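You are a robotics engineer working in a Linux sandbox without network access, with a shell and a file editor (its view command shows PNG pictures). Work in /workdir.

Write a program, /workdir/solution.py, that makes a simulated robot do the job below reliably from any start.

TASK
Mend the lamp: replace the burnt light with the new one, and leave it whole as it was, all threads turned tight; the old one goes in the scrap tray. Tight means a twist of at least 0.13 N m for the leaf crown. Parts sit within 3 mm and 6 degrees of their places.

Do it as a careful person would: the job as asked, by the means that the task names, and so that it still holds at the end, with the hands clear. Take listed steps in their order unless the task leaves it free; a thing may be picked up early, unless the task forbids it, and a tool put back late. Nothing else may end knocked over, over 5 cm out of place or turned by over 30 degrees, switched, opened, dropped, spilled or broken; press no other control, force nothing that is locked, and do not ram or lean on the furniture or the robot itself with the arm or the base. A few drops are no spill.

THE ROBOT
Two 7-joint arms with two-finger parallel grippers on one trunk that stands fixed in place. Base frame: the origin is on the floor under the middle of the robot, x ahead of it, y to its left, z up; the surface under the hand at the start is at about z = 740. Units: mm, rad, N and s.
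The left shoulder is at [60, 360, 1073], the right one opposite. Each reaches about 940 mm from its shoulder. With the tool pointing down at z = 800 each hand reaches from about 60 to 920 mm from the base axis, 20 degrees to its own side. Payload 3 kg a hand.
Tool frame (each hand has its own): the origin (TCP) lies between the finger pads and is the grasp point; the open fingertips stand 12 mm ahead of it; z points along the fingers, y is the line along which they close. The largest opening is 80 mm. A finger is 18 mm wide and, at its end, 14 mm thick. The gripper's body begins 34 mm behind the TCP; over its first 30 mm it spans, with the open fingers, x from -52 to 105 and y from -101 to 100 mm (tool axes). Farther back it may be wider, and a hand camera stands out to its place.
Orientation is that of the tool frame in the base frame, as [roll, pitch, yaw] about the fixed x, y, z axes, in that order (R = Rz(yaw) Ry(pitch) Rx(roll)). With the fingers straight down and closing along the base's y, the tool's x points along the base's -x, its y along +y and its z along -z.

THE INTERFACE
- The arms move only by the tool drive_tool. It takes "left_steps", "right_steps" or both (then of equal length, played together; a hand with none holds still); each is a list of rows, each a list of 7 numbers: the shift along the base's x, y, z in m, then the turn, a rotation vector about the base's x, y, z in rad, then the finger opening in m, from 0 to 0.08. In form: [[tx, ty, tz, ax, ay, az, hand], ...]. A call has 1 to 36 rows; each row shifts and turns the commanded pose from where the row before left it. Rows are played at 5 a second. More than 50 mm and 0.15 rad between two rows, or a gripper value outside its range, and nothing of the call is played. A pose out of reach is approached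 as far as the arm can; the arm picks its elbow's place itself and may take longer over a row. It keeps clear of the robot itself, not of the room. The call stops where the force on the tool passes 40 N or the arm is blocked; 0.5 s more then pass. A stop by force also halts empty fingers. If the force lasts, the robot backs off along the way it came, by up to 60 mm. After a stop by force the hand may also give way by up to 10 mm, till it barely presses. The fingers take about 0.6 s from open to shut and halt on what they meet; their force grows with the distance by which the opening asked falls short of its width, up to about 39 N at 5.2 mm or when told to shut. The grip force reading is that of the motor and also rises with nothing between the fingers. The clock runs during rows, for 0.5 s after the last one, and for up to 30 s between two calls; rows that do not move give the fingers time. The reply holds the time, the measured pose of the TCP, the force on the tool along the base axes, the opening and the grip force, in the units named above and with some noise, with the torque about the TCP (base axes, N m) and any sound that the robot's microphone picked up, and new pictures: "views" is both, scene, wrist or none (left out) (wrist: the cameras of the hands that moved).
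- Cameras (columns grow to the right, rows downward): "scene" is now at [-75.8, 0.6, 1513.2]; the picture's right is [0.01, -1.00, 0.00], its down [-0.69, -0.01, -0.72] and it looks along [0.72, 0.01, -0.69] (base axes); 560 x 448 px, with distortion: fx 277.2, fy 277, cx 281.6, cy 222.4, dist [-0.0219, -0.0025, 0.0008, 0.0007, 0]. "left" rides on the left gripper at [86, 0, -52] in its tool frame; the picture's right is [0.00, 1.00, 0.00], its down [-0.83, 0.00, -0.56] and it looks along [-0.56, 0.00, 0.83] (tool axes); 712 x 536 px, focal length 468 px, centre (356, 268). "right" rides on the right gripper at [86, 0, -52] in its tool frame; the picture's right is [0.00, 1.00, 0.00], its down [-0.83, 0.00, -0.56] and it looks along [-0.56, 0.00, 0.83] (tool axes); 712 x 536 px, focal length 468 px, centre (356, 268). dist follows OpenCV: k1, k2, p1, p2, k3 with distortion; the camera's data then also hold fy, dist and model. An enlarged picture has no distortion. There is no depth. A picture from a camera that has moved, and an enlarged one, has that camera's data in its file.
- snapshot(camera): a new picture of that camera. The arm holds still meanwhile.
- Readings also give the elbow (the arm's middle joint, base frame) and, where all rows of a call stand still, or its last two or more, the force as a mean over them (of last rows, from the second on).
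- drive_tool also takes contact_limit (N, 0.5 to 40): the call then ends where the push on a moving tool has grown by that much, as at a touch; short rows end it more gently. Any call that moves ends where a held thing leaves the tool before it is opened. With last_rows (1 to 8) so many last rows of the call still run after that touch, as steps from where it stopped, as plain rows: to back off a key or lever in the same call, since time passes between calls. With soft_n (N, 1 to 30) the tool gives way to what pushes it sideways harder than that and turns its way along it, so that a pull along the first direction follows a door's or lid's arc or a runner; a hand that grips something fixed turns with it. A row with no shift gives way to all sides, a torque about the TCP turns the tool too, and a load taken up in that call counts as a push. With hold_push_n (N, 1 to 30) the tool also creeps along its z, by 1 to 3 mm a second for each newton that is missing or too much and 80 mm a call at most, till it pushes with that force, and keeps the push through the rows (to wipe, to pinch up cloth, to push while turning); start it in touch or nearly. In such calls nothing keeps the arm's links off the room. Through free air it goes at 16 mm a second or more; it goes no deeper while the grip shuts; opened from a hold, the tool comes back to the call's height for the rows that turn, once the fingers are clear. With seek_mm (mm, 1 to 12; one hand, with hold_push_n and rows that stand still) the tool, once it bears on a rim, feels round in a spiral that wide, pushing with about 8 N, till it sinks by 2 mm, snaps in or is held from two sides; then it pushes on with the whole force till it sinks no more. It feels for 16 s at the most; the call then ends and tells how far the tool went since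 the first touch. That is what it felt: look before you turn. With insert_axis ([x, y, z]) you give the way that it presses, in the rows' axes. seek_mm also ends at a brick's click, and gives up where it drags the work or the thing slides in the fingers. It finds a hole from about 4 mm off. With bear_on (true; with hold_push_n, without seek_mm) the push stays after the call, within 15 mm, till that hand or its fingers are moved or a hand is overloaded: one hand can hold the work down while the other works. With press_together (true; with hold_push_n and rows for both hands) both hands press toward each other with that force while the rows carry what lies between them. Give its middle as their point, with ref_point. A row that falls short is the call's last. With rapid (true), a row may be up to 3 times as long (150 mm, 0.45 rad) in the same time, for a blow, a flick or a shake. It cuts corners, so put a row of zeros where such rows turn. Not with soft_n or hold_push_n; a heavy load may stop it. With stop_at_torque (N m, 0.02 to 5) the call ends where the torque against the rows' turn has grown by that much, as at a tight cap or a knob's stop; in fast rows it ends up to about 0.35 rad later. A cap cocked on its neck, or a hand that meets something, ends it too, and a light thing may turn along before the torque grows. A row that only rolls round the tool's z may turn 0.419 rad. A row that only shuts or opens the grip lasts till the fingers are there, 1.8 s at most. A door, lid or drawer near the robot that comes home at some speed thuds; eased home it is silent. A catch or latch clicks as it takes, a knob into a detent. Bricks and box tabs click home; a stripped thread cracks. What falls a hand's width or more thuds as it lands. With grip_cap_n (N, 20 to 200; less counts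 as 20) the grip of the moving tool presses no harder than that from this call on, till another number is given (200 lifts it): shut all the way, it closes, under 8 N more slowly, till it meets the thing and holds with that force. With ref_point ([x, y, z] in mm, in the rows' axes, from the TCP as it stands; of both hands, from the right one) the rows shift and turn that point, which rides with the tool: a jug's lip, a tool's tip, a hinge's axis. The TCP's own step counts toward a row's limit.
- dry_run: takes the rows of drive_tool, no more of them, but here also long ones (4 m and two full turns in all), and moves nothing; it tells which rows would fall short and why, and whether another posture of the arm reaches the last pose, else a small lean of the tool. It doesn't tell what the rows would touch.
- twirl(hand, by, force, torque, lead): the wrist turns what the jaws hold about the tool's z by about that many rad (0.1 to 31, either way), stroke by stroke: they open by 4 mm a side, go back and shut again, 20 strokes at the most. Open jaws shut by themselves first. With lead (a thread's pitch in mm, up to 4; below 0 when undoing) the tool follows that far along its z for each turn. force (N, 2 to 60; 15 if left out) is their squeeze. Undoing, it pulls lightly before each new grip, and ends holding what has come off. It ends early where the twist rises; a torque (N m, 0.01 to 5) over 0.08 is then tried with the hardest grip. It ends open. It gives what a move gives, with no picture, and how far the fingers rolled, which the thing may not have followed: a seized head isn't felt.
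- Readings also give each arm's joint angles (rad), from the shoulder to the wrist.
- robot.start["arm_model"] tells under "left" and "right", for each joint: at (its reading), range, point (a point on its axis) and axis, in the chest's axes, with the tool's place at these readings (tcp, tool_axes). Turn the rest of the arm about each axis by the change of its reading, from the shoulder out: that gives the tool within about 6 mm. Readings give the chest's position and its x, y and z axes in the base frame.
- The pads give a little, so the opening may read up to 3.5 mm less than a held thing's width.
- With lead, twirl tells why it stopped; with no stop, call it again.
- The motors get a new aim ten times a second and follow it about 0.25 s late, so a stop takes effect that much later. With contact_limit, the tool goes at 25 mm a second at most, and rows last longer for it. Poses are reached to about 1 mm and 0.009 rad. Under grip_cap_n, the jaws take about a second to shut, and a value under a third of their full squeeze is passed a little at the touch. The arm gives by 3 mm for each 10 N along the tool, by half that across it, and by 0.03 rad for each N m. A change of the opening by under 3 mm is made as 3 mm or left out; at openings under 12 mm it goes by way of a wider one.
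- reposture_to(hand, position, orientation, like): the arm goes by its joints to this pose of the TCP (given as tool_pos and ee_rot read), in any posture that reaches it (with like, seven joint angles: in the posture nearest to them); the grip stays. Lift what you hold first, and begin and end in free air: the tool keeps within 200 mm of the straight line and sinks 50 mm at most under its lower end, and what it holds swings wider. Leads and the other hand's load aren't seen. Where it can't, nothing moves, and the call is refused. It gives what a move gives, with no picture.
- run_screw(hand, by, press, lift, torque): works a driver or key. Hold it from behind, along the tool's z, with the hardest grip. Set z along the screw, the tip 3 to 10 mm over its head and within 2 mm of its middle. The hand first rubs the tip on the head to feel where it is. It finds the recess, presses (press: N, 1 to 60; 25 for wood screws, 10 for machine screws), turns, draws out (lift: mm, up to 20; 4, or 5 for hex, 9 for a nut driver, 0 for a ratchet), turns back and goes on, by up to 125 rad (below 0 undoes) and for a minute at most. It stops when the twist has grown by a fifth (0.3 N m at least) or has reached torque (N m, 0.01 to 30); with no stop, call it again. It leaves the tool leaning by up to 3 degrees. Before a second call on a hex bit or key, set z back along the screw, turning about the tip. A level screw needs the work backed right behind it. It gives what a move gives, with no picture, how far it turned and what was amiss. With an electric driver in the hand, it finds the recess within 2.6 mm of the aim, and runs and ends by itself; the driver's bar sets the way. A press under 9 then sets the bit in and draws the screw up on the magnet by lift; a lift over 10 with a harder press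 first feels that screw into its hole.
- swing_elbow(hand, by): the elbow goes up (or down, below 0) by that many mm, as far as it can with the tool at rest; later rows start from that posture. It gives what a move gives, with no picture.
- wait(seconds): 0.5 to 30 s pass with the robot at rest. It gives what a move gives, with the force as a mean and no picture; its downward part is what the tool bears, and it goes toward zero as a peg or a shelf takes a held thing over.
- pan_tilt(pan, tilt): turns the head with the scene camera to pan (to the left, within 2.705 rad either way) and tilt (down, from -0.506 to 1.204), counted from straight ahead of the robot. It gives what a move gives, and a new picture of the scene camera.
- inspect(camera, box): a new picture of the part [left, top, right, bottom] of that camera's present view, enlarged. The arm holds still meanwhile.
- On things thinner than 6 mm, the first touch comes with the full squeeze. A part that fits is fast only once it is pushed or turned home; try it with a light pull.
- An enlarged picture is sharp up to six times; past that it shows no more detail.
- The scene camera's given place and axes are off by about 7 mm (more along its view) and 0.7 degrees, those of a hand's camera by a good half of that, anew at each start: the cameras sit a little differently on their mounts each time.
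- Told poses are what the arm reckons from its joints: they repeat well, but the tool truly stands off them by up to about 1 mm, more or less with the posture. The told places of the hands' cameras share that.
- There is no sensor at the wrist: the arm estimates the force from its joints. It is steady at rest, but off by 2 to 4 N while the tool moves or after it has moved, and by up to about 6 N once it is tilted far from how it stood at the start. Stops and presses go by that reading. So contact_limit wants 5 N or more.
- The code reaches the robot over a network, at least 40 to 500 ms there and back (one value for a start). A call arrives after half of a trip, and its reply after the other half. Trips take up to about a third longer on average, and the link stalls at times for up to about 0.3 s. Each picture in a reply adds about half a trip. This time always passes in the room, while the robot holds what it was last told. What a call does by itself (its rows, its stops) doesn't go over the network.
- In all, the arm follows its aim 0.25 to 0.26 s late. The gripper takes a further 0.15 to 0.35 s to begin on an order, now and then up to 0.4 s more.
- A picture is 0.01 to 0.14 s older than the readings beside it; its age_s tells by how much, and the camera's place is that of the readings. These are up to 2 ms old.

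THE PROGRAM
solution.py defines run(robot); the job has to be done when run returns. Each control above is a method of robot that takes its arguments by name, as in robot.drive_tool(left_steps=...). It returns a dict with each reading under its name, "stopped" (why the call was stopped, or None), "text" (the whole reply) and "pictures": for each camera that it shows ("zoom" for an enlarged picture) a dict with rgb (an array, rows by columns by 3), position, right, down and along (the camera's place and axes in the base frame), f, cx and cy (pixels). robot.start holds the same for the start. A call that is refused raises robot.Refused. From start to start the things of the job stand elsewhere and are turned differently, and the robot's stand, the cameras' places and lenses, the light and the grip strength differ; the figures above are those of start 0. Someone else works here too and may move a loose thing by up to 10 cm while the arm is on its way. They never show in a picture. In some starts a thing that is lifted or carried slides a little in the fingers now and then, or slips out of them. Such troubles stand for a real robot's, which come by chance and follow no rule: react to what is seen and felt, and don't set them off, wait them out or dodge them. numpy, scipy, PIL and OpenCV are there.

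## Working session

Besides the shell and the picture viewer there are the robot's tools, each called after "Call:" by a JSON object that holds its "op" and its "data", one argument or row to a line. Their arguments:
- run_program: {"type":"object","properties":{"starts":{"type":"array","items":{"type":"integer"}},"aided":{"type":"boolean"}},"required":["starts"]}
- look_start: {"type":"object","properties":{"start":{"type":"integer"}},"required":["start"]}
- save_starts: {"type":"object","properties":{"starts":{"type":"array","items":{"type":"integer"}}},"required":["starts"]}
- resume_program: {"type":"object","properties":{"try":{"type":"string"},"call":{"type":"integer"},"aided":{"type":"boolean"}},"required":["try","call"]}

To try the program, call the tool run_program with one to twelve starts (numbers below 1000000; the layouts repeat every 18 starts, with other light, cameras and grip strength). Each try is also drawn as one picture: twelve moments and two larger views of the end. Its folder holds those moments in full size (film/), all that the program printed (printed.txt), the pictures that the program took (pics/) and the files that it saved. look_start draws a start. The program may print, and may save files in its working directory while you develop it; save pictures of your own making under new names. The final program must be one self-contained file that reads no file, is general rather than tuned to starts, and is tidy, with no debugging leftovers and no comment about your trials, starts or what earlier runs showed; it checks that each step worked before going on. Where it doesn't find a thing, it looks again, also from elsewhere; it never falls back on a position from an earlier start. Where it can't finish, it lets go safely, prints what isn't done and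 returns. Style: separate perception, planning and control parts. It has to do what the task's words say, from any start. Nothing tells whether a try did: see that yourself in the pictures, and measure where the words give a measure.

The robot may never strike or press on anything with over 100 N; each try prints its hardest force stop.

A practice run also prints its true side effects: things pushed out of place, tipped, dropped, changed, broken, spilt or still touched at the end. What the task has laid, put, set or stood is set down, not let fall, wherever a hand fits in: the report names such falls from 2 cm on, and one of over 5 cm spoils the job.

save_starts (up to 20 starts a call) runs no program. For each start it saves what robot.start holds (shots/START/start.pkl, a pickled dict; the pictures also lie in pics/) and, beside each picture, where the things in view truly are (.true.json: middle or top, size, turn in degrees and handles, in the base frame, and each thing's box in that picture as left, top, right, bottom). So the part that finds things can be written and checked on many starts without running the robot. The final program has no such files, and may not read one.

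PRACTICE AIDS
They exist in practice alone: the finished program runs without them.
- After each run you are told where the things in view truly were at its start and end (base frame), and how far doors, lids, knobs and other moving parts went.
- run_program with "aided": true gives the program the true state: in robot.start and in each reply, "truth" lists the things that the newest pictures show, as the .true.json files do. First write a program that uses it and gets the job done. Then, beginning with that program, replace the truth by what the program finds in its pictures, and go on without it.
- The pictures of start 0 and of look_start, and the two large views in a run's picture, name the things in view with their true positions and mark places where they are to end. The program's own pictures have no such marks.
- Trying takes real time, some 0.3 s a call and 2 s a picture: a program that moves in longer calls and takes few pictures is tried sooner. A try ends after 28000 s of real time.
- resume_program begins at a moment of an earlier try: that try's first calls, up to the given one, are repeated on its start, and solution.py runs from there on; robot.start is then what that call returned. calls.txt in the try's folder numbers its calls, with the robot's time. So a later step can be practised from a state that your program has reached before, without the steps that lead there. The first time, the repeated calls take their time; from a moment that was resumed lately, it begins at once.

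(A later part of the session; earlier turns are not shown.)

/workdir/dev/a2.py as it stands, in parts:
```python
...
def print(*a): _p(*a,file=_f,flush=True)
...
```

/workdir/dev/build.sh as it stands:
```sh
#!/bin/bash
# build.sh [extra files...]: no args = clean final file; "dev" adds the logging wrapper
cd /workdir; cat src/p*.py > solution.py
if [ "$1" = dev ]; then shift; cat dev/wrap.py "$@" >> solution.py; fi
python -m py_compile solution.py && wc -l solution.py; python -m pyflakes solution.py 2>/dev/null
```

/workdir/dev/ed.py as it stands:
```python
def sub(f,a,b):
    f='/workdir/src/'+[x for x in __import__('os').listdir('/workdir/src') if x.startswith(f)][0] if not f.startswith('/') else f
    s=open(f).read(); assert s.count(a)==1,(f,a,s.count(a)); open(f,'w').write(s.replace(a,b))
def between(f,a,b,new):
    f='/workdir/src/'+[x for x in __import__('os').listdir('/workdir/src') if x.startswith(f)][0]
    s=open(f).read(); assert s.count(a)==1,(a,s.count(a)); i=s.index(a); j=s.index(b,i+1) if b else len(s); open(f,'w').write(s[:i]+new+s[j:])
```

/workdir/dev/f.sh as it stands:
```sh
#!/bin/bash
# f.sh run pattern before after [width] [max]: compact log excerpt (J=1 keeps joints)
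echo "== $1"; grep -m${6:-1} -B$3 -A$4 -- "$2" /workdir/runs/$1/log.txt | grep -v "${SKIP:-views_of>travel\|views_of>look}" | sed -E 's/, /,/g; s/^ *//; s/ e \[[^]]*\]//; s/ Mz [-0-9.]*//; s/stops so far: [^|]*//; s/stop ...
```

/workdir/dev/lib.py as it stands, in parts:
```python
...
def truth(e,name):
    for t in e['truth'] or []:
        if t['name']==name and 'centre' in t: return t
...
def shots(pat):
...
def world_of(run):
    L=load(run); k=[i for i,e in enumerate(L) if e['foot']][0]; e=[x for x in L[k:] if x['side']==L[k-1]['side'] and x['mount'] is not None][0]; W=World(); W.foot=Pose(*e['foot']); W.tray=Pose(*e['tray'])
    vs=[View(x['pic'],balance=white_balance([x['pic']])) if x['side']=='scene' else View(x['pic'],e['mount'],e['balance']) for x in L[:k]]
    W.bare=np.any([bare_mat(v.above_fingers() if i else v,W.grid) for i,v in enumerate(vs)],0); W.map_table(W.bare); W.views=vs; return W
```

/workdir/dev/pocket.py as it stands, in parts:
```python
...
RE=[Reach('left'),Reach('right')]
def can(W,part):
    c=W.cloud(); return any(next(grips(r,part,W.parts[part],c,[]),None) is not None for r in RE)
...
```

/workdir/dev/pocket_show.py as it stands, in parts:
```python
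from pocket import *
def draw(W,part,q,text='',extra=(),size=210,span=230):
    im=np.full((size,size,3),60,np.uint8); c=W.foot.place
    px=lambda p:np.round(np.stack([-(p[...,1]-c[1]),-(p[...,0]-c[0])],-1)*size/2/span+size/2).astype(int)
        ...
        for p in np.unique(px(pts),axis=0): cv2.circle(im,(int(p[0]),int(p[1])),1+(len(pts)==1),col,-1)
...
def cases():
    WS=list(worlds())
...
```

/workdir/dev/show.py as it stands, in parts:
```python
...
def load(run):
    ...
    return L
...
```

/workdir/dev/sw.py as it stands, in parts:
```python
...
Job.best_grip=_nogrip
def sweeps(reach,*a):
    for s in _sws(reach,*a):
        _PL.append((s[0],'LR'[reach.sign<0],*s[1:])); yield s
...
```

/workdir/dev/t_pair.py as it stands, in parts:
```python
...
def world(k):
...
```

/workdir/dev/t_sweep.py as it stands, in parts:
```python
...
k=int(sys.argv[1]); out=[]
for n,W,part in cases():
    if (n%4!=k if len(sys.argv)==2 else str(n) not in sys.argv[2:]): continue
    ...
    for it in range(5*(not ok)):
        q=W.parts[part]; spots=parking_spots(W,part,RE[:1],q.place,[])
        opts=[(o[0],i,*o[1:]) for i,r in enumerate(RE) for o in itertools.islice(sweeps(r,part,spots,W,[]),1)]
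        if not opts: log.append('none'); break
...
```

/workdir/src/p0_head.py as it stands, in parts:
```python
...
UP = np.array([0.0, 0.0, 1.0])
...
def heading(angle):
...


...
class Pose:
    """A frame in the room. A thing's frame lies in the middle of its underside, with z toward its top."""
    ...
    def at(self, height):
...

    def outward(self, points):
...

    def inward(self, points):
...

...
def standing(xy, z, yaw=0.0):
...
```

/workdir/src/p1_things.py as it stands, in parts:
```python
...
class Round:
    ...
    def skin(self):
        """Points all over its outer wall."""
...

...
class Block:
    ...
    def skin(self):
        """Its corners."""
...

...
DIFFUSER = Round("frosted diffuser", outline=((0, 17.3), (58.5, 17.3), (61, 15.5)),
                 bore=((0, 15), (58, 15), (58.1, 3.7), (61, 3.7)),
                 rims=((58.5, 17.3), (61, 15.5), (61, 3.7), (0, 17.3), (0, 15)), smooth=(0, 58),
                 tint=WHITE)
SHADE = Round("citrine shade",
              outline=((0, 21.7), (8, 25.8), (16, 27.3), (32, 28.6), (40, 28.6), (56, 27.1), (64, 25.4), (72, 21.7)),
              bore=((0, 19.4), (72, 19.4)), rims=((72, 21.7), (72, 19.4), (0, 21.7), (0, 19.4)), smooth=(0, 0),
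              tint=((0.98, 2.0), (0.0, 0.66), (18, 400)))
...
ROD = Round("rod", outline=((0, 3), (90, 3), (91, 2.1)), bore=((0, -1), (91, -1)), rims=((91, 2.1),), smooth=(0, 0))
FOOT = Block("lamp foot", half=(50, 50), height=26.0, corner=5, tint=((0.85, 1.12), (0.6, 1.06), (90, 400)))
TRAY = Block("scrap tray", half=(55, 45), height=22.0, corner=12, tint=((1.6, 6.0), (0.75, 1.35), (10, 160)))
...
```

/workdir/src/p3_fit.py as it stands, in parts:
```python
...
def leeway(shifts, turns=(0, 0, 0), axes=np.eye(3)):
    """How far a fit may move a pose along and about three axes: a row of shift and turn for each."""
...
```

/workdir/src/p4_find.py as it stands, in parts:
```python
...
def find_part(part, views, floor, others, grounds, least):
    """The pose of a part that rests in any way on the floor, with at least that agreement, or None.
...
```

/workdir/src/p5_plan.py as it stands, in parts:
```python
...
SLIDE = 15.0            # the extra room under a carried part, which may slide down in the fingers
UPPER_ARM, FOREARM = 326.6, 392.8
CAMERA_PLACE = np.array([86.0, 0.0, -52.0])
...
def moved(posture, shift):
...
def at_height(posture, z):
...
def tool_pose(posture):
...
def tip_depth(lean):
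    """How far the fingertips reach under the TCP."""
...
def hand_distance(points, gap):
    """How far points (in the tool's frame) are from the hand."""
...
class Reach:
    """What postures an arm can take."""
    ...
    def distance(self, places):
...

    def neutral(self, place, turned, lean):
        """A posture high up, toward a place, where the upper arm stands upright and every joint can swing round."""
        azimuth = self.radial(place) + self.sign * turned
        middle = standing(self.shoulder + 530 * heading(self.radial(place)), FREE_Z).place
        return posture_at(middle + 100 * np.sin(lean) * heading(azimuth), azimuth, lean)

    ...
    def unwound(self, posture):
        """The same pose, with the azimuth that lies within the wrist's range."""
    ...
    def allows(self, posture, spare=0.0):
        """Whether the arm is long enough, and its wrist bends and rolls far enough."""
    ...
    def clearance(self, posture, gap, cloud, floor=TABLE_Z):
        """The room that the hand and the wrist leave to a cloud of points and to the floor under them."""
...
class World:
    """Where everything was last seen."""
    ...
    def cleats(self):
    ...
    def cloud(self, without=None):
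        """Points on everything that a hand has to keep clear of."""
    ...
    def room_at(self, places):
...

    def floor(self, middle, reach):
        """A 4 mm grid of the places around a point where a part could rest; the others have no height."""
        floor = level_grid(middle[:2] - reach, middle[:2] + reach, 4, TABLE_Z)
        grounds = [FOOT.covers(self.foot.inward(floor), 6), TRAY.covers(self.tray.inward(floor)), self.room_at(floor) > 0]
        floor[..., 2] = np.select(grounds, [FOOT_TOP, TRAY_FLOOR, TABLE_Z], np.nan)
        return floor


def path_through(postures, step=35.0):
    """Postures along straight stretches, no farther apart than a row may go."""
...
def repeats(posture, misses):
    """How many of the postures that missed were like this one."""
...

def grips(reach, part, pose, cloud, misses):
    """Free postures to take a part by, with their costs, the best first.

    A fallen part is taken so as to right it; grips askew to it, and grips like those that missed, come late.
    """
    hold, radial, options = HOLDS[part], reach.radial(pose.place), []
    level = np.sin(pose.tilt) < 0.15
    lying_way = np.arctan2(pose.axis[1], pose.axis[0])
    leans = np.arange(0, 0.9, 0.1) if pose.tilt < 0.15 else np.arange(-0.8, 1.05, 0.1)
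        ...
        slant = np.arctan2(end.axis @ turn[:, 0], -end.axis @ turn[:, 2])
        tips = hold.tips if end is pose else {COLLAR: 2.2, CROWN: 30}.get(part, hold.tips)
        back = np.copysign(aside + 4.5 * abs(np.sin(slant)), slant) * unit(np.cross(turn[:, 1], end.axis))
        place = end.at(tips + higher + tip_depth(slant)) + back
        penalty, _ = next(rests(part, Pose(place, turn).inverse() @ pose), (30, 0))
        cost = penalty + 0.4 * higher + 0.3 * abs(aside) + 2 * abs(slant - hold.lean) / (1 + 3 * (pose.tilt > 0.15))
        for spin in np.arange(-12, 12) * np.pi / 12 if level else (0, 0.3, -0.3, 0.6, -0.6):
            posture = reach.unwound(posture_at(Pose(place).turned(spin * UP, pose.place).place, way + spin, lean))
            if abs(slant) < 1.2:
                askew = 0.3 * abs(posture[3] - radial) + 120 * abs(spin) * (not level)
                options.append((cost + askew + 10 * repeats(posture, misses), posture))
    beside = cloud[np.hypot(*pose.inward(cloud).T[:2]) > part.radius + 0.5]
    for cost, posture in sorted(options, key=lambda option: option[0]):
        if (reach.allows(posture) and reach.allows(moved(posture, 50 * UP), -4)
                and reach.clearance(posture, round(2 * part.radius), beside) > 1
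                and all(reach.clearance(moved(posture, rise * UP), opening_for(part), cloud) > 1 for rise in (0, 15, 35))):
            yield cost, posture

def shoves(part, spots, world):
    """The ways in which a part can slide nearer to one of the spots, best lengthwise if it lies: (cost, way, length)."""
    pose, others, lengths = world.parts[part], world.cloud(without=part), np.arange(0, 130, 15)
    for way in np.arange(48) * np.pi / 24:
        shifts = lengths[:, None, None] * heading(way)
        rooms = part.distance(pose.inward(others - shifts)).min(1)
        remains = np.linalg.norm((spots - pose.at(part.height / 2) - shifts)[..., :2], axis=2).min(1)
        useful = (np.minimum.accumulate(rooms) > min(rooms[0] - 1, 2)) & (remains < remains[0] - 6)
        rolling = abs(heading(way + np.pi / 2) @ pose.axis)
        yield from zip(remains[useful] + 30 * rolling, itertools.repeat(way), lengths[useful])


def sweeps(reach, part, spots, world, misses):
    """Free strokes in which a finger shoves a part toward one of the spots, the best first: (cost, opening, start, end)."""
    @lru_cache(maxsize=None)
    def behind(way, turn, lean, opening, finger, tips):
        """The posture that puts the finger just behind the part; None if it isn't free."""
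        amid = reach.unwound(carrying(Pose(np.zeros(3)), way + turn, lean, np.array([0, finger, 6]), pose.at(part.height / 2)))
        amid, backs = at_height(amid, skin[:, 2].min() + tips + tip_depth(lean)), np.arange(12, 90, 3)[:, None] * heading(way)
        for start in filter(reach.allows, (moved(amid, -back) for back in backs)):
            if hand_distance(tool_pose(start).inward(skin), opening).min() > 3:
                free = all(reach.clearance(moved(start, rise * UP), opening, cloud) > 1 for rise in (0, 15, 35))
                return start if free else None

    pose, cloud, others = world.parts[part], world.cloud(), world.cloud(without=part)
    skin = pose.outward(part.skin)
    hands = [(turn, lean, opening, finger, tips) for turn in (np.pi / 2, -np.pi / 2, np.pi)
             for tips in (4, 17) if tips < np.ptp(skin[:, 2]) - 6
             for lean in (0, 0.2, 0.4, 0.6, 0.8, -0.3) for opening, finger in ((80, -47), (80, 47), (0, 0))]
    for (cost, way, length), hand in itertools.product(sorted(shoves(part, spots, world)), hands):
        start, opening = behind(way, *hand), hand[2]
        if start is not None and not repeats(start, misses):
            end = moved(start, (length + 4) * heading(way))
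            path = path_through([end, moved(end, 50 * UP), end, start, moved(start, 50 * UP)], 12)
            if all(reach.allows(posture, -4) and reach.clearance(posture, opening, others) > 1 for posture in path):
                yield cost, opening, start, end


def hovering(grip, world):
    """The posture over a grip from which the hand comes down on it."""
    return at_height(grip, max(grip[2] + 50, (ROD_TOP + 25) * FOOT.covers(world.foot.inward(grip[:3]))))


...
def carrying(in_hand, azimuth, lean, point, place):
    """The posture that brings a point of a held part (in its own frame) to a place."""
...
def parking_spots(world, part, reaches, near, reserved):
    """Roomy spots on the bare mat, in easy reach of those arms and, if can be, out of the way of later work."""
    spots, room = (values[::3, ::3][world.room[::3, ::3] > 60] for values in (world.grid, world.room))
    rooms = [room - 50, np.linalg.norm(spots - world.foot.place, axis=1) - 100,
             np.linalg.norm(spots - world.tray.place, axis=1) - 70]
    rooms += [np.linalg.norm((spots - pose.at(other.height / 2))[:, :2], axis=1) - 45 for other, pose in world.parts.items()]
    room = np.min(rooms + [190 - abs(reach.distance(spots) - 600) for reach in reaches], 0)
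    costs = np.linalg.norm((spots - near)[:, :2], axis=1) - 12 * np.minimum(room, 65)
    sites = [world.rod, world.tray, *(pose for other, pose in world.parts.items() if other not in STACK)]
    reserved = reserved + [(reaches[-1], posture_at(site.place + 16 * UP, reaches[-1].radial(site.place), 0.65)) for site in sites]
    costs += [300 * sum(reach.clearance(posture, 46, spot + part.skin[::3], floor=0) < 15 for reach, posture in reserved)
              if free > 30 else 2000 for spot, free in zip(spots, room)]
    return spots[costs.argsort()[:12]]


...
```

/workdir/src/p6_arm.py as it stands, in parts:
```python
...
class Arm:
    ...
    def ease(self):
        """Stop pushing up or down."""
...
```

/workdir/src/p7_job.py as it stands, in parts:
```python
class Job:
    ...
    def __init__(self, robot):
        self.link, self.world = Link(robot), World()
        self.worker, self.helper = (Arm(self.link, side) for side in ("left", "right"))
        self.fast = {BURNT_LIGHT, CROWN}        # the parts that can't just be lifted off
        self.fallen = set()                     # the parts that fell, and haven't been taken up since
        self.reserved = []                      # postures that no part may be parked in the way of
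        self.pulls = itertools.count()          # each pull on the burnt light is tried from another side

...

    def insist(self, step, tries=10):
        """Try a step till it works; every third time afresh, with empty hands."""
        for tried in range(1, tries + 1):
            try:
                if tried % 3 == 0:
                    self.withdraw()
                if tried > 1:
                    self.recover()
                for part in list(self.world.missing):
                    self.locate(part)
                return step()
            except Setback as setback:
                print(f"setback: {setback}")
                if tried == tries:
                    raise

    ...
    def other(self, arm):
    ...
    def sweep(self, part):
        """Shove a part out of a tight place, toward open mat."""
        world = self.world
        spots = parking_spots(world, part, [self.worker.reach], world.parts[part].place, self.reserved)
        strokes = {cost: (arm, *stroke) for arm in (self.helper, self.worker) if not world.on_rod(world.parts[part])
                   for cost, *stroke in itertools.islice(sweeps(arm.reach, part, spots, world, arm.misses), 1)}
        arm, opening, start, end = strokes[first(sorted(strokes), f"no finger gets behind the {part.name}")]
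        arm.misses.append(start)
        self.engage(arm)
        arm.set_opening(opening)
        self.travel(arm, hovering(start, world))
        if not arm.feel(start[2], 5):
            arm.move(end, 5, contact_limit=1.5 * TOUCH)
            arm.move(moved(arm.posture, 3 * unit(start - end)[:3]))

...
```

```bash
cd /workdir; cat > dev/e13.py <<'EOF'
from ed import *
sub('p5','''    def floor(self, middle, reach):''','''    def rooms(self, places, part):
        """How much room a part at these places would have: to the mat's border, and to each other thing."""
        things = [(self.foot.place, 100), (self.tray.place, 70)]
        things += [(pose.at(other.height / 2), 45) for other, pose in self.parts.items() if other is not part]
        return [self.room_at(places) - 50] + [np.linalg.norm((places - place)[..., :2], axis=-1) - size for place, size in things]

    def floor(self, middle, reach):''')
between('p5','''    spots, room = (values[::3, ::3]''','''    costs = np.linalg.norm((spots - near)''','''    spots = world.grid[::3, ::3][world.room[::3, ::3] > 60]
    room = np.min(world.rooms(spots, part) + [reach.leeway(spots) for reach in reaches], 0)
''')
sub('p5','''    def neutral(self, place, turned, lean):''','''    def leeway(self, places):
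        """How far places lie within the ring in which the arm works with ease."""
        return 190 - abs(self.distance(places) - 600)

    def neutral(self, place, turned, lean):''')
between('p5','def shoves(','def sweeps(','''def shoves(part, world):
    """The ways in which a part can slide to a less tight place, best lengthwise if it lies: (cost, way, length)."""
    pose, others, lengths = world.parts[part], world.cloud(without=part), np.arange(0, 130, 15)
    for way in np.arange(48) * np.pi / 24:
        shifts = lengths[:, None] * heading(way)
        gaps, places = part.distance(pose.inward(others - shifts[:, None])).min(1), pose.at(part.height / 2) + shifts
        rooms = world.rooms(places, part) + [np.maximum(*(Reach(side).leeway(places) for side in SIDES))]
        tightness = np.linalg.norm(np.maximum(70 - np.array(rooms), 0), axis=0)
        useful = (np.minimum.accumulate(gaps) > min(gaps[0] - 5, 2)) & (tightness < tightness[0] - 1)
        rolling = abs(heading(way + np.pi / 2) @ pose.axis)
        yield from zip(tightness[useful] + 15 * rolling, itertools.repeat(way), lengths[useful])


''')
sub('p5','''def sweeps(reach, part, spots, world, misses):
    """Free strokes in which a finger shoves a part toward one of the spots, the best first: (cost, opening, start, end)."""''','''def sweeps(reach, part, world, misses):
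    """Free strokes in which a finger shoves a part to a less tight place, the best first: (cost, opening, start, end)."""''')
sub('p5','sorted(shoves(part, spots, world))','sorted(shoves(part, world))')
sub('p5','for tips in (4, 17) if tips < np.ptp(skin[:, 2]) - 6','for tips in (4, 17, 30) if tips < 0.7 * np.ptp(skin[:, 2])')
sub('p7','''        spots = parking_spots(world, part, [self.worker.reach], world.parts[part].place, self.reserved)
        strokes''','''        strokes''')
sub('p7','sweeps(arm.reach, part, spots, world, arm.misses)','sweeps(arm.reach, part, world, arm.misses)')
sub('p7','for side in ("left", "right"))','for side in SIDES)')
sub('p5','''UPPER_ARM, FOREARM = 326.6''','''SIDES = ("left", "right")
UPPER_ARM, FOREARM = 326.6''')
EOF
cd dev; python e13.py; sed -i 's/; spots=parking_spots(W,part,RE\[:1\],q.place,\[\])//; s/sweeps(r,part,spots,W/sweeps(r,part,W/' t_sweep.py
cat >> pocket_show.py <<'EOF'
def real_cases():
    if not os.path.exists('dev/real.pkl'):
        out=[]
        for s in (324,327,336,338):
            run=f'054_start{s}'; W=world_of(run); e=[e for e in load(run) if e['foot']][-1]; import re
            E=list(shots(run))[-2:]; W.parts=E[-1]['parts']; W.foot=E[-1]['foot']; c=np.array(truth(E[-1],'citrine shade')['centre'])
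            p=find_part(SHADE,[x['view'] for x in E],W.floor(standing(c,740).place,45),others=[*W.parts.items(),*W.cleats(),(ROD,W.rod)],grounds=[(FOOT,W.foot),(TRAY,W.tray)],least=.45)
            out.append((s,dict(foot=(W.foot.place,W.foot.turn),tray=(W.tray.place,W.tray.turn),room=W.room,strangers=W.strangers),(p.place,p.turn)))
        pickle.dump(out,open('dev/real.pkl','wb'))
    for s,d,p in pickle.load(open('dev/real.pkl','rb')):
        W=World(); W.foot=Pose(*d['foot']); W.tray=Pose(*d['tray']); W.room=d['room']; W.strangers=d['strangers']; W.parts={DIFFUSER:W.rod,SHADE:Pose(*p)}; yield s,W,SHADE
EOF
sed -i 's/for n,W,part in cases():/for n,W,part in (real_cases() if k==9 else cases()):/' t_sweep.py
timeout 300 python t_sweep.py 9 324 327 336 338
(timeout 260 python t_sweep.py 0 > /tmp/s0.txt 2>&1 & timeout 260 python t_sweep.py 2 > /tmp/s2.txt 2>&1; wait); sort -n /tmp/s0.txt /tmp/s2.txt | grep -v 'OK' | cut -c1-160;  cat /tmp/s0.txt /tmp/s2.txt | grep -c 'OK'
```

```text
324 shade [736. 210.] [117.  21.] FAIL ['none'] 23s
327 shade [785.   9.] [133. 118.] OK ['L g80 l0.8 [-47. 115.]'] 10s
336 shade [735.  60.] [112.  47.] OK ['L g80 l0.6 [-32. 120.]'] 10s
338 shade [784.  59.] [107.  49.] OK ['L g80 l0.6 [-16. 123.]'] 9s
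12 shade [785. 160.] [140. -21.] FAIL ['none'] 11s
32 shade [785. 159.] [133. -69.] FAIL ['none'] 14s
48 diffuser [785.   9.] [ 86. -33.] FAIL ['L g80 l0.6 [ -2. -19.]', 'L g80 l0.6 [ -5. -18.]', 'R g80 l0.6 [-18.  -5.]', 'R g80 l0.4 [-13. -47.]', 'R g0 l0.4 [ -
60 diffuser [785. 159.] [124. -81.] FAIL ['none'] 8s
90 collar [785.   9.] [95.  2.] FAIL ['none'] 7s
94 collar [785.  59.] [103. -16.] FAIL ['L g80 l0.6 [ -2. -19.]', 'none'] 22s
100 light [786. 159.] [79. -1.] FAIL ['L g80 l0.2 [-16. -10.]', 'none'] 17s
52
```

```bash
cd /workdir; for s in 330 335; do grep -B14 -m1 "SWEEP brass" runs/054_start$s/log.txt >/dev/null; grep -m1 -B7 -A6 "sweep>feel" runs/054_start$s/log.txt | sed -E 's/, /,/g; s/^ *//; s/ Mz [-0-9.]*//; s/ Q \[.*//' | cut -c1-170 | grep -v calibrate; grep "find_part brass" runs/054_start$s/log.txt | head -4; echo; done; grep -h "sweep" runs/054*/log.txt | grep -i "touch\|reach\|block" | sed -E 's/, /,/g; s/^ *//; s/ Mz [-0-9.]*//; s/ Q \[.*//' | cut -c1-170;  dev/f.sh 054_start325 "hand met" 6 0; dev/f.sh 054_start330 "didn't shut" 6 0; dev/f.sh 054_start331 "no free way" 8 1
```

```text
#147 285 l release>ease [537.5,379.6,756.2] 0.04 0.004 e [-0.3,-0.5,0.0] F [-0.3,-1.5,-0.3] g 26.5 
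#148 286 l release>set_opening [537.5,379.6,756.2] 0.04 0.004 e [-0.3,-0.5,0.0] F [-0.1,-1.4,-0.3] g 43.5 
#149 289 l park>set_down [537.4,380.2,806.1] 0.04 0.004 e [-0.4,0.1,-0.1] F [-2.8,-0.5,-0.3] g 43.5 
#150 PIC 26 take_off>pick>take_off>park>set_down>look
SEE find_again leaf crown [538.2,379.5,740.1] tilt 0.0  ERR [-0.8,-0.5] z 740.0 tilt 0 ag [0.33] 0.1s
#151 292 l sweep>set_opening [537.5,380.2,805.9] 0.04 0.004 e [-0.3,0.1,-0.3] F [-2.7,-0.6,-0.2] g 79.5 
#153 298 l travel>go [603.0,290.5,806.5] 2.61 0.005 e [0.1,0.0,0.2] F [-0.1,-4.1,0.2] g 79.5 
#154 302 l sweep>feel [602.9,290.7,756.2] 2.61 0.005 e [0.0,0.2,-0.1] F [0.5,-2.6,0.5] g 79.5 
#155 307 l pick>sweep [665.2,398.6,756.0] 2.61 0.005 e [0.3,0.7,-0.3] F [-0.9,-3.1,0.6] g 79.5 
#156 309 l pick>sweep [663.1,395.8,755.7] 2.61 0.005 e [-0.3,0.5,-0.6] F [-1.1,-2.5,0.0] g 79.5 
PRINT setback: no hand got at the brass collar
#157 316 l recover>feel [663.3,394.8,915.5] 2.61 0.004 e [-0.1,-0.5,0.5] F [0.3,-1.2,-2.2] g 79.5 
#159 320 l travel>go [399.7,500.5,1089.4] 1.2 0.002 e [-0.3,0.5,-0.6] F [-0.9,-2.4,-1.7] g 79.5 
#161 324 l travel>go [539.6,286.9,977.8] -0.15 0.423 e [0.4,-0.1,0.3] F [-0.7,0.5,0.3] g 79.5 
     SEE find_part brass collar [596.4, 277.7, 755.9] tilt 180.0  ERR [0.4, -1.3] z 740.0 tilt 180 ag [0.38] 7.6s
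     SEE find_part brass collar [595.9, 278.4, 754.3] tilt 180.0  ERR [-0.1, -0.6] z 740.0 tilt 180 ag [0.87] 3.0s
     SEE find_part brass collar [653.9, 381.9, 756.3] tilt 180.0  ERR [57.9, 102.9] z 740.0 tilt 180 ag [0.45] 3.4s
     SEE find_part brass collar [654.1, 383.0, 754.3] tilt 180.0  ERR [58.1, 104.0] z 740.0 tilt 180 ag [0.9] 6.2s

#150 268 r travel>go [567.5,-100.9,999.7] 0.47 -0.005 e [-0.2,0.1,-0.3] F [-0.8,0.1,-1.1] g 79.9 
#153 271 r travel>go [617.6,-199.1,980.1] 0.37 0.621 e [-0.1,-0.1,0.1] F [-0.8,1.0,0.1] g 79.9 
#156 274 r travel>go [517.6,-2.7,979.8] 0.37 0.621 e [-0.2,0.3,-0.2] F [-0.3,0.3,-0.2] g 79.9 
#159 278 r travel>go [687.3,-19.8,821.8] -0.92 0.396 e [-0.3,-0.7,-0.2] F [-1.4,0.8,0.8] g 79.9 
#160 281 r sweep>feel [687.9,-19.8,778.7] -0.92 0.396 e [0.3,-0.7,6.7] F [-1.9,-1.6,1.2] g 79.9 stopped in row 10 (right hand): TOUCH; the commanded
#161 282 r sweep>feel [687.8,-18.9,778.5] -0.92 0.398 e [0.2,0.2,6.5] F [-2.4,-1.3,0.1] g 79.9 stopped in row 2 (right hand): TOUCH; the commanded 
PRINT setback: no hand got at the brass collar
#162 289 r recover>feel [687.4,-19.1,914.9] -0.92 0.396 e [-0.2,0.0,-0.1] F [-1.4,-0.5,0.0] g 79.9 
#164 293 r travel>go [399.5,-500.2,1089.9] -1.2 -0.006 e [-0.5,-0.2,-0.1] F [-0.4,-1.3,-1.0] g 79.9 
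#166 298 l travel>go [612.2,40.2,968.3] -0.52 0.618 e [-0.4,-1.0,0.6] F [-2.1,-1.1,-2.3] g 43.6 
#168 300 l travel>untwist [568.8,65.5,1019.1] -0.53 0.623 e [-0.6,-0.6,-0.9] F [0.2,-1.8,-4.1] g 43.6 
     SEE find_part brass collar [700.8, -10.9, 740.2] tilt 0.0  ERR [-1.2, -0.9] z 737.0 tilt 23 ag [0.81] 11.4s
     SEE find_part brass collar [704.9, -10.7, 745.9] tilt 19.9  ERR [0.5, -0.6] z 737.0 tilt 23 ag [0.8] 14.1s
     SEE find_part brass collar [701.0, -10.7, 740.1] tilt 0.0  ERR [-1.0, -0.7] z 737.0 tilt 23 ag [0.8] 9.4s
     SEE find_part brass collar [704.7, -10.6, 745.7] tilt 18.5  ERR [0.5, -0.5] z 737.0 tilt 23 ag [0.81] 16.1s

#148 299 l pick>sweep [849.4,128.2,757.5] -2.35 -0.297 e [-5.3,-3.2,0.3] F [0.6,-1.0,2.0] g 79.9 left hand out of reach,approached as far as the arm can: row 10 (row 10: 
#259 455 r pick>sweep [829.4,-57.9,760.2] -2.88 -0.302 e [17.1,-63.1,3.0] F [1.4,0.2,0.7] g 79.9 stopped in row 13 (right hand): TOUCH; the commanded
#160 281 r sweep>feel [687.9,-19.8,778.7] -0.92 0.396 e [0.3,-0.7,6.7] F [-1.9,-1.6,1.2] g 79.9 stopped in row 10 (right hand): TOUCH; the commanded
#161 282 r sweep>feel [687.8,-18.9,778.5] -0.92 0.398 e [0.2,0.2,6.5] F [-2.4,-1.3,0.1] g 79.9 stopped in row 2 (right hand): TOUCH; the commanded 
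== 054_start325
#195 352 l pick>close_in [724.7,101.8,820.7] 0.13 0.7 F [-0.4,0.3,2.0] g 74.8 
#196 355 l close_in>feel [724.9,102.1,789.4] 0.13 0.693 F [-0.1,-0.2,2.1] g 74.8 row 8: TOUCHQ [0.972,0.977,-0.613,1.871,0.054,-0.108,-2.337] [267.9,1
#197 356 l close_in>feel [724.8,101.9,787.1] 0.14 0.691 F [1.4,1.8,3.2] g 74.8 row 3: TOUCHQ [0.969,0.981,-0.609,1.868,0.052,-0.108,-2.328] [269.2,139
#198 357 l close_in>feel [725.0,101.9,785.2] 0.14 0.686 F [-0.4,0.1,2.0] g 74.8 row 3: TOUCHQ [0.963,0.981,-0.606,1.862,0.047,-0.101,-2.323] [269.9,14
#199 358 l close_in>feel [725.6,101.5,786.9] 0.14 0.693 F [0.9,2.0,2.9] g 74.8 row 2: TOUCHQ [0.976,0.986,-0.618,1.862,0.047,-0.101,-2.316] [267.8,137
#200 359 l close_in>feel [725.2,102.0,786.8] 0.14 0.691 F [-0.9,0.6,2.5] g 74.8 row 2: TOUCHQ [0.97,0.983,-0.613,1.864,0.04,-0.105,-2.314] [269.1,139.
PRINT setback: the hand met something on its way to the citrine shade
== 054_start330
#309 PIC 60 take_off>pick>close_in>look
SEE find_again frosted diffuser [685.7,6.1,757.3] tilt 90.1  ERR [-0.2,0.4] z 734.0 tilt 90 ag [0.85] 0.2s
#310 657 r pick>close_in [684.0,8.2,810.6] -1.0 0.602 F [0.9,2.6,0.0] g 53.0 
#311 660 r close_in>feel [685.2,8.2,760.6] -1.0 0.602 F [0.7,2.7,-0.8] g 53.0 
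#312 662 r close_in>centre [684.6,8.1,760.8] -1.0 0.602 F [0.0,2.4,-0.8] g 53.0 
#313 664 r grasp>set_opening [684.6,8.0,760.8] -1.0 0.602 F [0.3,2.0,-0.4] g 2.0 
PRINT setback: the fingers didn't shut on the frosted diffuser
== 054_start331
#191 330 l close_in>feel [577.5,168.4,771.4] 2.35 -0.597 F [3.5,-1.6,1.8] g 75.6 
#192 332 l grasp>set_opening [576.5,168.2,771.7] 2.35 -0.599 F [3.2,-1.3,1.6] g 54.8 
#193 PIC 35 lay>pick>look_in_hand>look
SEE pose_in_hand citrine shade None ag [0.43] 1.3s
#194 335 l lay>lift [576.9,168.6,817.1] 2.35 -0.597 F [3.4,-0.2,0.1] g 54.8 
#196 339 l travel>untwist [515.9,216.7,1020.8] 2.35 0.618 F [0.5,0.7,0.0] g 54.8 
#197 340 l untwist>untwist [565.5,201.8,1019.9] 2.35 0.0 F [1.6,1.0,-0.7] g 54.8 
#198 341 l untwist>untwist [565.5,201.6,1019.5] 2.35 0.002 F [1.9,1.0,-0.9] g 54.8 
PRINT setback: the left hand finds no free way
#199 342 l carry>lift [565.5,201.6,1019.5] 2.35 0.002 F [1.8,1.0,-0.7] g 54.8 
```

```bash
cd /workdir/dev; cat > t_slant.py <<'EOF'
from pocket_show import *
import lib,inspect
src=open('src/p5_plan.py').read(); i=src.index('def grips('); j=src.index('def shoves(')
exec(src[i:j].replace('abs(slant) < 1.2','abs(slant) < 1.6').replace('def grips','def grips2'))
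for n,W,part in itertools.chain(real_cases(),(c for c in cases() if c[0]%2==0)):
    if np.sin(W.parts[part].tilt)<.5 or can(W,part): continue
    c=W.cloud(); g=[next(grips2(r,part,W.parts[part],c,[]),None) for r in RE]
    if any(x is not None for x in g): print(n,part.name,g,flush=True)
EOF
timeout 560 python t_slant.py
```

```text
338 citrine shade [(np.float64(8.823330873314362), array([869.41, 106.7 , 776.31,   0.04,   0.5 ])), None]
2 citrine shade [None, (np.float64(6.53158629600767), array([725.9 , -64.71, 772.9 ,   0.26,  -0.3 ]))]
56 frosted diffuser [(np.float64(9.402538420212073), array([777.28,  80.53, 767.78,   1.51,   0.1 ])), None]
74 leaf crown [(np.float64(43.47503563678951), array([760.77,  61.27, 757.31,   2.23,   0.2 ])), None]
76 leaf crown [(np.float64(42.9287710015244), array([790.43, -24.08, 757.2 ,   0.51,   0.3 ])), (np.float64(42.65889442887696), array([790.43, -24.08, 757.2 ,   0.51,   0.3 ]))]
84 brass collar [(np.float64(81.57892349690466), array([815.24,  32.47, 771.71,   3.57,  -0.2 ])), None]
86 brass collar [(np.float64(44.40624430112817), array([813.73, 231.58, 768.78,   2.73,  -0.1 ])), None]
92 brass collar [(np.float64(43.86989370667485), array([850.82, 218.05, 768.78,   0.28,   0.1 ])), None]
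110 new light [(np.float64(9.724761070015111), array([771.49, 104.76, 758.41,   3.44,   0.2 ])), None]
112 new light [(np.float64(44.277173495589786), array([726.2 ,  -8.97, 758.41,   0.45,  -0.2 ])), (np.float64(43.996981664732), array([726.2 ,  -8.97, 758.41,   0.45,  -0.2 ]))]
118 new light [(np.float64(43.03285067829852), array([862.18, 203.42, 758.3 ,   0.13,   0.3 ])), None]
```

```bash
cd /workdir; cat > dev/e14.py <<'EOF'
from ed import *
between('p5','def sweeps(','def hovering(','''def sweeps(reach, part, world, misses):
    """Free strokes in which a finger shoves a part to a less tight place, the best first: (cost, opening, start, end).

    The finger aims at the part's middle, or else at one half of a long part.
    """
    @lru_cache(maxsize=None)
    def behind(aside, way, turn, tips, lean, opening, finger):
        """The posture that puts the finger just behind the part; None if it isn't free."""
        amid = carrying(Pose(np.zeros(3)), way + turn, lean, np.array([0, finger, 6]), pose.at(part.height / 2 + aside))
        amid = at_height(reach.unwound(amid), skin[:, 2].min() + tips + tip_depth(lean))
        for posture in filter(reach.allows, (moved(amid, -back * heading(way)) for back in range(12, 90, 3))):
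            if hand_distance(tool_pose(posture).inward(skin), opening).min() > 3:
                free = all(reach.clearance(moved(posture, rise * UP), opening, cloud) > 2 for rise in (0, 15, 35))
                return posture if free and not repeats(posture, misses) else None
        return None

    pose, cloud, others = world.parts[part], world.cloud(), world.cloud(without=part)
    skin, asides = pose.outward(part.skin), (0, -18, 18) if part.height > 50 else (0,)
    hands = [(turn, tips, lean, opening, finger) for turn in (np.pi / 2, -np.pi / 2, np.pi)
             for tips in (4, 17, 30) if tips < 0.7 * np.ptp(skin[:, 2])
             for lean in (0, 0.2, 0.4, 0.6, 0.8, -0.3) for opening, finger in ((80, -47), (80, 47), (0, 0))]
    for aside, (cost, way, length), (*hand, opening, finger) in itertools.product(asides, sorted(shoves(part, world)), hands):
        start = behind(aside, way, *hand, opening, finger)
        if start is not None:
            end = moved(start, (length + 4) * heading(way))
            path = path_through([moved(end, 50 * UP), end, start, moved(start, 50 * UP)], 12)
            if all(reach.allows(posture) and reach.clearance(posture, opening, others) > 2 for posture in [end, *path]):
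                yield cost + abs(aside), opening, start, end


''')
EOF
cd dev; python e14.py; (timeout 560 python t_sweep.py 9 324 327 336 338 > /tmp/s9.txt 2>&1; timeout 400 python t_sweep.py 3 > /tmp/s0.txt 2>&1 ) &  timeout 560 python t_sweep.py 1 > /tmp/s2.txt 2>&1; wait; cat /tmp/s9.txt; sort -n /tmp/s0.txt /tmp/s2.txt | grep -v 'OK' | cut -c1-180;  cat /tmp/s0.txt /tmp/s2.txt | grep -c 'OK'; awk 'length>132' ../src/*.py
```

```text
324 shade [736. 210.] [117.  21.] OK ['L g80 l-0.3 [ 0. 34.]', 'L g80 l-0.3 [-16. 123.]'] 91s
327 shade [785.   9.] [133. 118.] OK ['L g80 l0.8 [-47. 115.]'] 27s
336 shade [735.  60.] [112.  47.] OK ['L g80 l0.6 [-32. 120.]'] 16s
338 shade [784.  59.] [107.  49.] OK ['L g80 l0.6 [-16. 123.]'] 15s
31 shade [785. 159.] [ 120. -108.] FAIL ['R g80 l0.8 [ 2. 19.]', 'none'] 48s
75 crown [785.   9.] [114.  34.] FAIL ['none'] 8s
81 collar [785. 159.] [125. -83.] FAIL ['none'] 5s
89 collar [786. 159.] [ 95. -43.] FAIL ['none'] 8s
97 light [785.  59.] [ 59. -61.] FAIL ['R g80 l0.6 [-16.  10.]', 'none'] 18s
105 light [785.   9.] [105.   3.] FAIL ['none'] 6s
54
```

```bash
cd /workdir; sed -i 's/def insist(self, step, tries=10)/def insist(self, step, tries=12)/' src/p7_job.py; dev/build.sh dev dev/sw.py
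```

```text
2223 solution.py
```

Call:
{"op": "run_program", "data": {
  "starts": [324,327,336,338,332,333,334,339,320,321],
  "aided": true
}}

```text
start 324: the program ran to its end; ended at 995 s after 472 calls; force stops 0; side effects: none; picture: runs/055_start324/film.png
truly, at the start (base frame, mm): citrine shade middle [735.0, 210.0, 804.0], turned -90.0 degrees; brass collar middle [735.0, 210.0, 842.0], turned -90.0 degrees; new light middle [622.0, 158.0, 748.0], turned 0.0 degrees; leaf crown middle [735.0, 210.0, 871.0], turned -90.0 degrees; scrap tray top [725.0, -40.0, 744.0], turned -90.0 degrees; scrap tray middle [725.0, -40.0, 751.0], turned -90.0 degrees; marble lamp foot middle [735.0, 210.0, 800.0], turned -90.0 degrees
truly, at the end (base frame, mm): frosted diffuser middle [736.0, 210.0, 798.0], turned -89.0 degrees; citrine shade middle [587.0, 452.0, 776.0], turned 97.0 degrees; brass collar middle [587.0, 308.0, 747.0], turned -97.0 degrees; new light middle [622.0, 158.0, 748.0], turned 0.0 degrees; leaf crown middle [699.0, 415.0, 762.0], turned 95.0 degrees; scrap tray top [725.0, -40.0, 744.0], turned -90.0 degrees
196 setback: no hand got at the leaf crown; 383 setback: no hand got at the brass collar; 714 citrine shade isn't to be seen; 799 setback: no hand got at the citrine shade; 865 hand met something on its way to the citrine shade; 975 ALL OK;

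start 327: the program ran to its end; ended at 910 s after 294 calls; force stops 0; side effects: none; picture: runs/055_start327/film.png
truly, at the start (base frame, mm): citrine shade middle [785.0, 10.0, 804.0], turned -90.0 degrees; brass collar middle [785.0, 10.0, 842.0], turned -90.0 degrees; new light middle [649.0, -52.0, 748.0], turned 151.0 degrees; leaf crown middle [785.0, 10.0, 871.0], turned -90.0 degrees; scrap tray top [761.0, -230.0, 744.0], turned -56.0 degrees; scrap tray middle [761.0, -230.0, 751.0], turned -56.0 degrees; marble lamp foot middle [785.0, 10.0, 800.0], turned -90.0 degrees
truly, at the end (base frame, mm): frosted diffuser middle [785.0, 8.0, 798.0], turned -90.0 degrees; citrine shade middle [972.0, 176.0, 767.0], turned -8.0 degrees; brass collar middle [658.0, 116.0, 747.0], turned -86.0 degrees; new light middle [649.0, -52.0, 748.0], turned 151.0 degrees; leaf crown middle [558.0, 305.0, 762.0], turned -58.0 degrees; scrap tray top [761.0, -230.0, 744.0], turned -56.0 degrees
159 leaf crown slipped out of the hand; 345 setback: no hand got at the citrine shade; 406 setback: no hand got at the citrine shade; 432 setback: no finger gets behind the citrine shade; 477 setback: no finger gets behind the citrine shade; 870 GAVE UP;

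start 336: the program ran to its end; ended at 711 s after 413 calls; force stops 0; side effects: none; picture: runs/055_start336/film.png
truly, at the start (base frame, mm): citrine shade middle [735.0, 60.0, 804.0], turned -90.0 degrees; brass collar middle [735.0, 60.0, 842.0], turned -90.0 degrees; new light middle [714.0, -68.0, 748.0], turned -120.0 degrees; leaf crown middle [735.0, 60.0, 871.0], turned -90.0 degrees; scrap tray top [669.0, -157.0, 744.0], turned -1.0 degrees; scrap tray middle [669.0, -157.0, 751.0], turned -1.0 degrees; marble lamp foot middle [735.0, 60.0, 800.0], turned -90.0 degrees
truly, at the end (base frame, mm): frosted diffuser middle [504.0, -213.0, 770.0], turned -73.0 degrees; citrine shade middle [512.0, 210.0, 776.0], turned 65.0 degrees; brass collar middle [585.0, -29.0, 747.0], turned -103.0 degrees; new light middle [561.0, 91.0, 748.0], turned -103.0 degrees; leaf crown middle [634.0, 235.0, 762.0], turned 153.0 degrees; burnt light middle [735.0, 59.0, 776.0], turned -90.0 degrees; scrap tray top [669.0, -157.0, 744.0], turned -1.0 degrees
250 setback: no hand got at the citrine shade; 419 setback: no hand got at the frosted diffuser; 591 leaf crown isn't where it was; 629 setback: no finger gets behind the new light; 700 ALL OK;

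start 338: the program ran to its end; ended at 1762 s after 1113 calls; force stops 0; side effects: none; picture: runs/055_start338/film.png
truly, at the start (base frame, mm): citrine shade middle [785.0, 60.0, 804.0], turned -90.0 degrees; brass collar middle [785.0, 60.0, 842.0], turned -90.0 degrees; new light middle [659.0, -77.0, 748.0], turned 96.0 degrees; leaf crown middle [785.0, 60.0, 871.0], turned -90.0 degrees; scrap tray top [775.0, -190.0, 744.0], turned -90.0 degrees; scrap tray middle [775.0, -190.0, 751.0], turned -90.0 degrees; marble lamp foot middle [785.0, 60.0, 800.0], turned -90.0 degrees
truly, at the end (base frame, mm): frosted diffuser middle [784.0, 59.0, 798.0], turned -90.0 degrees; citrine shade middle [727.0, 738.0, 768.0], turned 104.0 degrees; brass collar middle [610.0, 20.0, 747.0], turned -62.0 degrees; new light middle [659.0, -77.0, 748.0], turned 96.0 degrees; leaf crown middle [634.0, 140.0, 762.0], turned 148.0 degrees; scrap tray top [775.0, -190.0, 744.0], turned -90.0 degrees
218 setback: no hand got at the brass collar; 420 citrine shade isn't to be seen; 537 citrine shade isn't to be seen; 1758 GAVE UP;

start 332: the program ran to its end; ended at 946 s after 450 calls; force stops 0; side effects: none; picture: runs/055_start332/film.png
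truly, at the start (base frame, mm): citrine shade middle [635.0, 160.0, 804.0], turned -90.0 degrees; brass collar middle [635.0, 160.0, 842.0], turned -90.0 degrees; new light middle [675.0, 40.0, 748.0], turned -130.0 degrees; leaf crown middle [635.0, 160.0, 871.0], turned -90.0 degrees; scrap tray top [598.0, -68.0, 744.0], turned 178.0 degrees; marble lamp foot middle [635.0, 160.0, 800.0], turned -90.0 degrees; scrap tray middle [598.0, -68.0, 751.0], turned 178.0 degrees
truly, at the end (base frame, mm): frosted diffuser middle [535.0, 448.0, 770.0], turned -54.0 degrees; citrine shade middle [683.0, 404.0, 776.0], turned 86.0 degrees; brass collar middle [515.0, 44.0, 747.0], turned -106.0 degrees; new light middle [732.0, 549.0, 748.0], turned -89.0 degrees; leaf crown middle [539.0, 308.0, 762.0], turned 159.0 degrees; burnt light middle [635.0, 161.0, 776.0], turned -90.0 degrees; scrap tray top [598.0, -68.0, 744.0], turned 178.0 degrees
259 setback: no finger gets behind the citrine shade; 480 setback: no hand got at the frosted diffuser; 537 setback: no hand got at the frosted diffuser; 794 setback: no hand got at the new light; 868 new light isn't where it was; 933 ALL OK;

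start 333: the program ran to its end; ended at 660 s after 367 calls; force stops 0; side effects: none; picture: runs/055_start333/film.png
truly, at the start (base frame, mm): citrine shade middle [735.0, 110.0, 804.0], turned -90.0 degrees; brass collar middle [735.0, 110.0, 842.0], turned -90.0 degrees; new light middle [821.0, 6.0, 748.0], turned -62.0 degrees; leaf crown middle [735.0, 110.0, 871.0], turned -90.0 degrees; scrap tray top [704.0, -53.0, 744.0], turned -88.0 degrees; scrap tray middle [704.0, -53.0, 751.0], turned -88.0 degrees; marble lamp foot middle [735.0, 110.0, 800.0], turned -90.0 degrees
truly, at the end (base frame, mm): frosted diffuser middle [658.0, 356.0, 770.0], turned -70.0 degrees; citrine shade middle [610.0, 237.0, 776.0], turned -83.0 degrees; brass collar middle [586.0, 21.0, 747.0], turned -106.0 degrees; new light middle [754.0, 308.0, 753.0], turned 166.0 degrees; leaf crown middle [755.0, 429.0, 762.0], turned -143.0 degrees; burnt light middle [734.0, 109.0, 776.0], turned -90.0 degrees; scrap tray top [703.0, -53.0, 744.0], turned -89.0 degrees
186 setback: no hand got at the leaf crown; 312 setback: no hand got at the brass collar; 530 setback: no hand got at the new light; 639 ALL OK;

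start 334: the program ran to its end; ended at 582 s after 323 calls; force stops 0; side effects: none; picture: runs/055_start334/film.png
truly, at the start (base frame, mm): citrine shade middle [785.0, 160.0, 804.0], turned -90.0 degrees; brass collar middle [785.0, 160.0, 842.0], turned -90.0 degrees; new light middle [835.0, 42.0, 748.0], turned -44.0 degrees; leaf crown middle [785.0, 160.0, 871.0], turned -90.0 degrees; scrap tray top [676.0, -25.0, 744.0], turned -130.0 degrees; scrap tray middle [676.0, -25.0, 751.0], turned -130.0 degrees
truly, at the end (base frame, mm): frosted diffuser middle [777.0, 405.0, 770.0], turned -73.0 degrees; citrine shade middle [610.0, 237.0, 776.0], turned 15.0 degrees; brass collar middle [705.0, 309.0, 747.0], turned -80.0 degrees; new light middle [562.0, -100.0, 748.0], turned -178.0 degrees; leaf crown middle [559.0, 71.0, 762.0], turned -104.0 degrees; burnt light middle [784.0, 160.0, 776.0], turned -90.0 degrees; scrap tray top [676.0, -25.0, 744.0], turned -130.0 degrees
170 setback: no hand got at the leaf crown; 333 setback: no hand got at the citrine shade; 513 setback: no hand got at the new light; 570 ALL OK;

start 339: the program ran to its end; ended at 656 s after 393 calls; force stops 0; side effects: none; picture: runs/055_start339/film.png
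truly, at the start (base frame, mm): citrine shade middle [785.0, 160.0, 804.0], turned -90.0 degrees; brass collar middle [785.0, 160.0, 842.0], turned -90.0 degrees; new light middle [656.0, 30.0, 748.0], turned 108.0 degrees; leaf crown middle [785.0, 160.0, 871.0], turned -90.0 degrees; scrap tray top [824.0, -50.0, 744.0], turned 124.0 degrees; marble lamp foot middle [785.0, 160.0, 800.0], turned -90.0 degrees
truly, at the end (base frame, mm): frosted diffuser middle [560.0, 281.0, 770.0], turned -26.0 degrees; citrine shade middle [563.0, -125.0, 776.0], turned 123.0 degrees; brass collar middle [561.0, 92.0, 747.0], turned -104.0 degrees; new light middle [678.0, -2.0, 748.0], turned -106.0 degrees; leaf crown middle [706.0, 356.0, 762.0], turned 165.0 degrees; burnt light middle [785.0, 161.0, 776.0], turned -90.0 degrees; scrap tray top [833.0, -83.0, 744.0], turned 109.0 degrees
237 setback: no hand got at the citrine shade; 427 setback: no hand got at the frosted diffuser; 490 new light has moved; 574 setback: no hand got at the new light; 645 ALL OK;

start 320: the program ran to its end; ended at 815 s after 380 calls; force stops 0; side effects: none; picture: runs/055_start320/film.png
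truly, at the start (base frame, mm): citrine shade middle [785.0, 60.0, 804.0], turned -90.0 degrees; brass collar middle [785.0, 60.0, 842.0], turned -90.0 degrees; new light middle [659.0, -77.0, 748.0], turned 96.0 degrees; leaf crown middle [785.0, 60.0, 871.0], turned -90.0 degrees; scrap tray top [775.0, -190.0, 744.0], turned -90.0 degrees; marble lamp foot middle [785.0, 60.0, 800.0], turned -90.0 degrees
truly, at the end (base frame, mm): frosted diffuser middle [610.0, 44.0, 770.0], turned -103.0 degrees; citrine shade middle [658.0, 165.0, 776.0], turned -86.0 degrees; brass collar middle [778.0, 357.0, 747.0], turned -72.0 degrees; new light middle [885.0, -11.0, 748.0], turned -17.0 degrees; leaf crown middle [749.0, 236.0, 762.0], turned 82.0 degrees; burnt light middle [785.0, 60.0, 776.0], turned -90.0 degrees; scrap tray top [775.0, -190.0, 744.0], turned -90.0 degrees
187 setback: no hand got at the leaf crown; 314 setback: no hand got at the brass collar; 485 setback: no finger gets behind the new light; 510 setback: no finger gets behind the new light; 795 GAVE UP;

start 321: the program ran to its end; ended at 631 s after 360 calls; force stops 0; side effects: none; picture: runs/055_start321/film.png
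truly, at the start (base frame, mm): citrine shade middle [785.0, 160.0, 804.0], turned -90.0 degrees; brass collar middle [785.0, 160.0, 842.0], turned -90.0 degrees; new light middle [656.0, 30.0, 748.0], turned 108.0 degrees; leaf crown middle [785.0, 160.0, 871.0], turned -90.0 degrees; scrap tray top [824.0, -50.0, 744.0], turned 124.0 degrees; marble lamp foot middle [785.0, 160.0, 800.0], turned -90.0 degrees
truly, at the end (base frame, mm): frosted diffuser middle [585.0, 140.0, 770.0], turned -98.0 degrees; citrine shade middle [700.0, 500.0, 776.0], turned -129.0 degrees; brass collar middle [634.0, 237.0, 747.0], turned -87.0 degrees; new light middle [657.0, 43.0, 748.0], turned -14.0 degrees; leaf crown middle [751.0, 357.0, 762.0], turned 105.0 degrees; burnt light middle [786.0, 160.0, 776.0], turned -90.0 degrees; scrap tray top [824.0, -50.0, 744.0], turned 124.0 degrees
167 setback: no hand got at the leaf crown; 360 setback: no hand got at the citrine shade; 424 citrine shade has moved; 564 setback: no hand got at the new light; 611 ALL OK;
```

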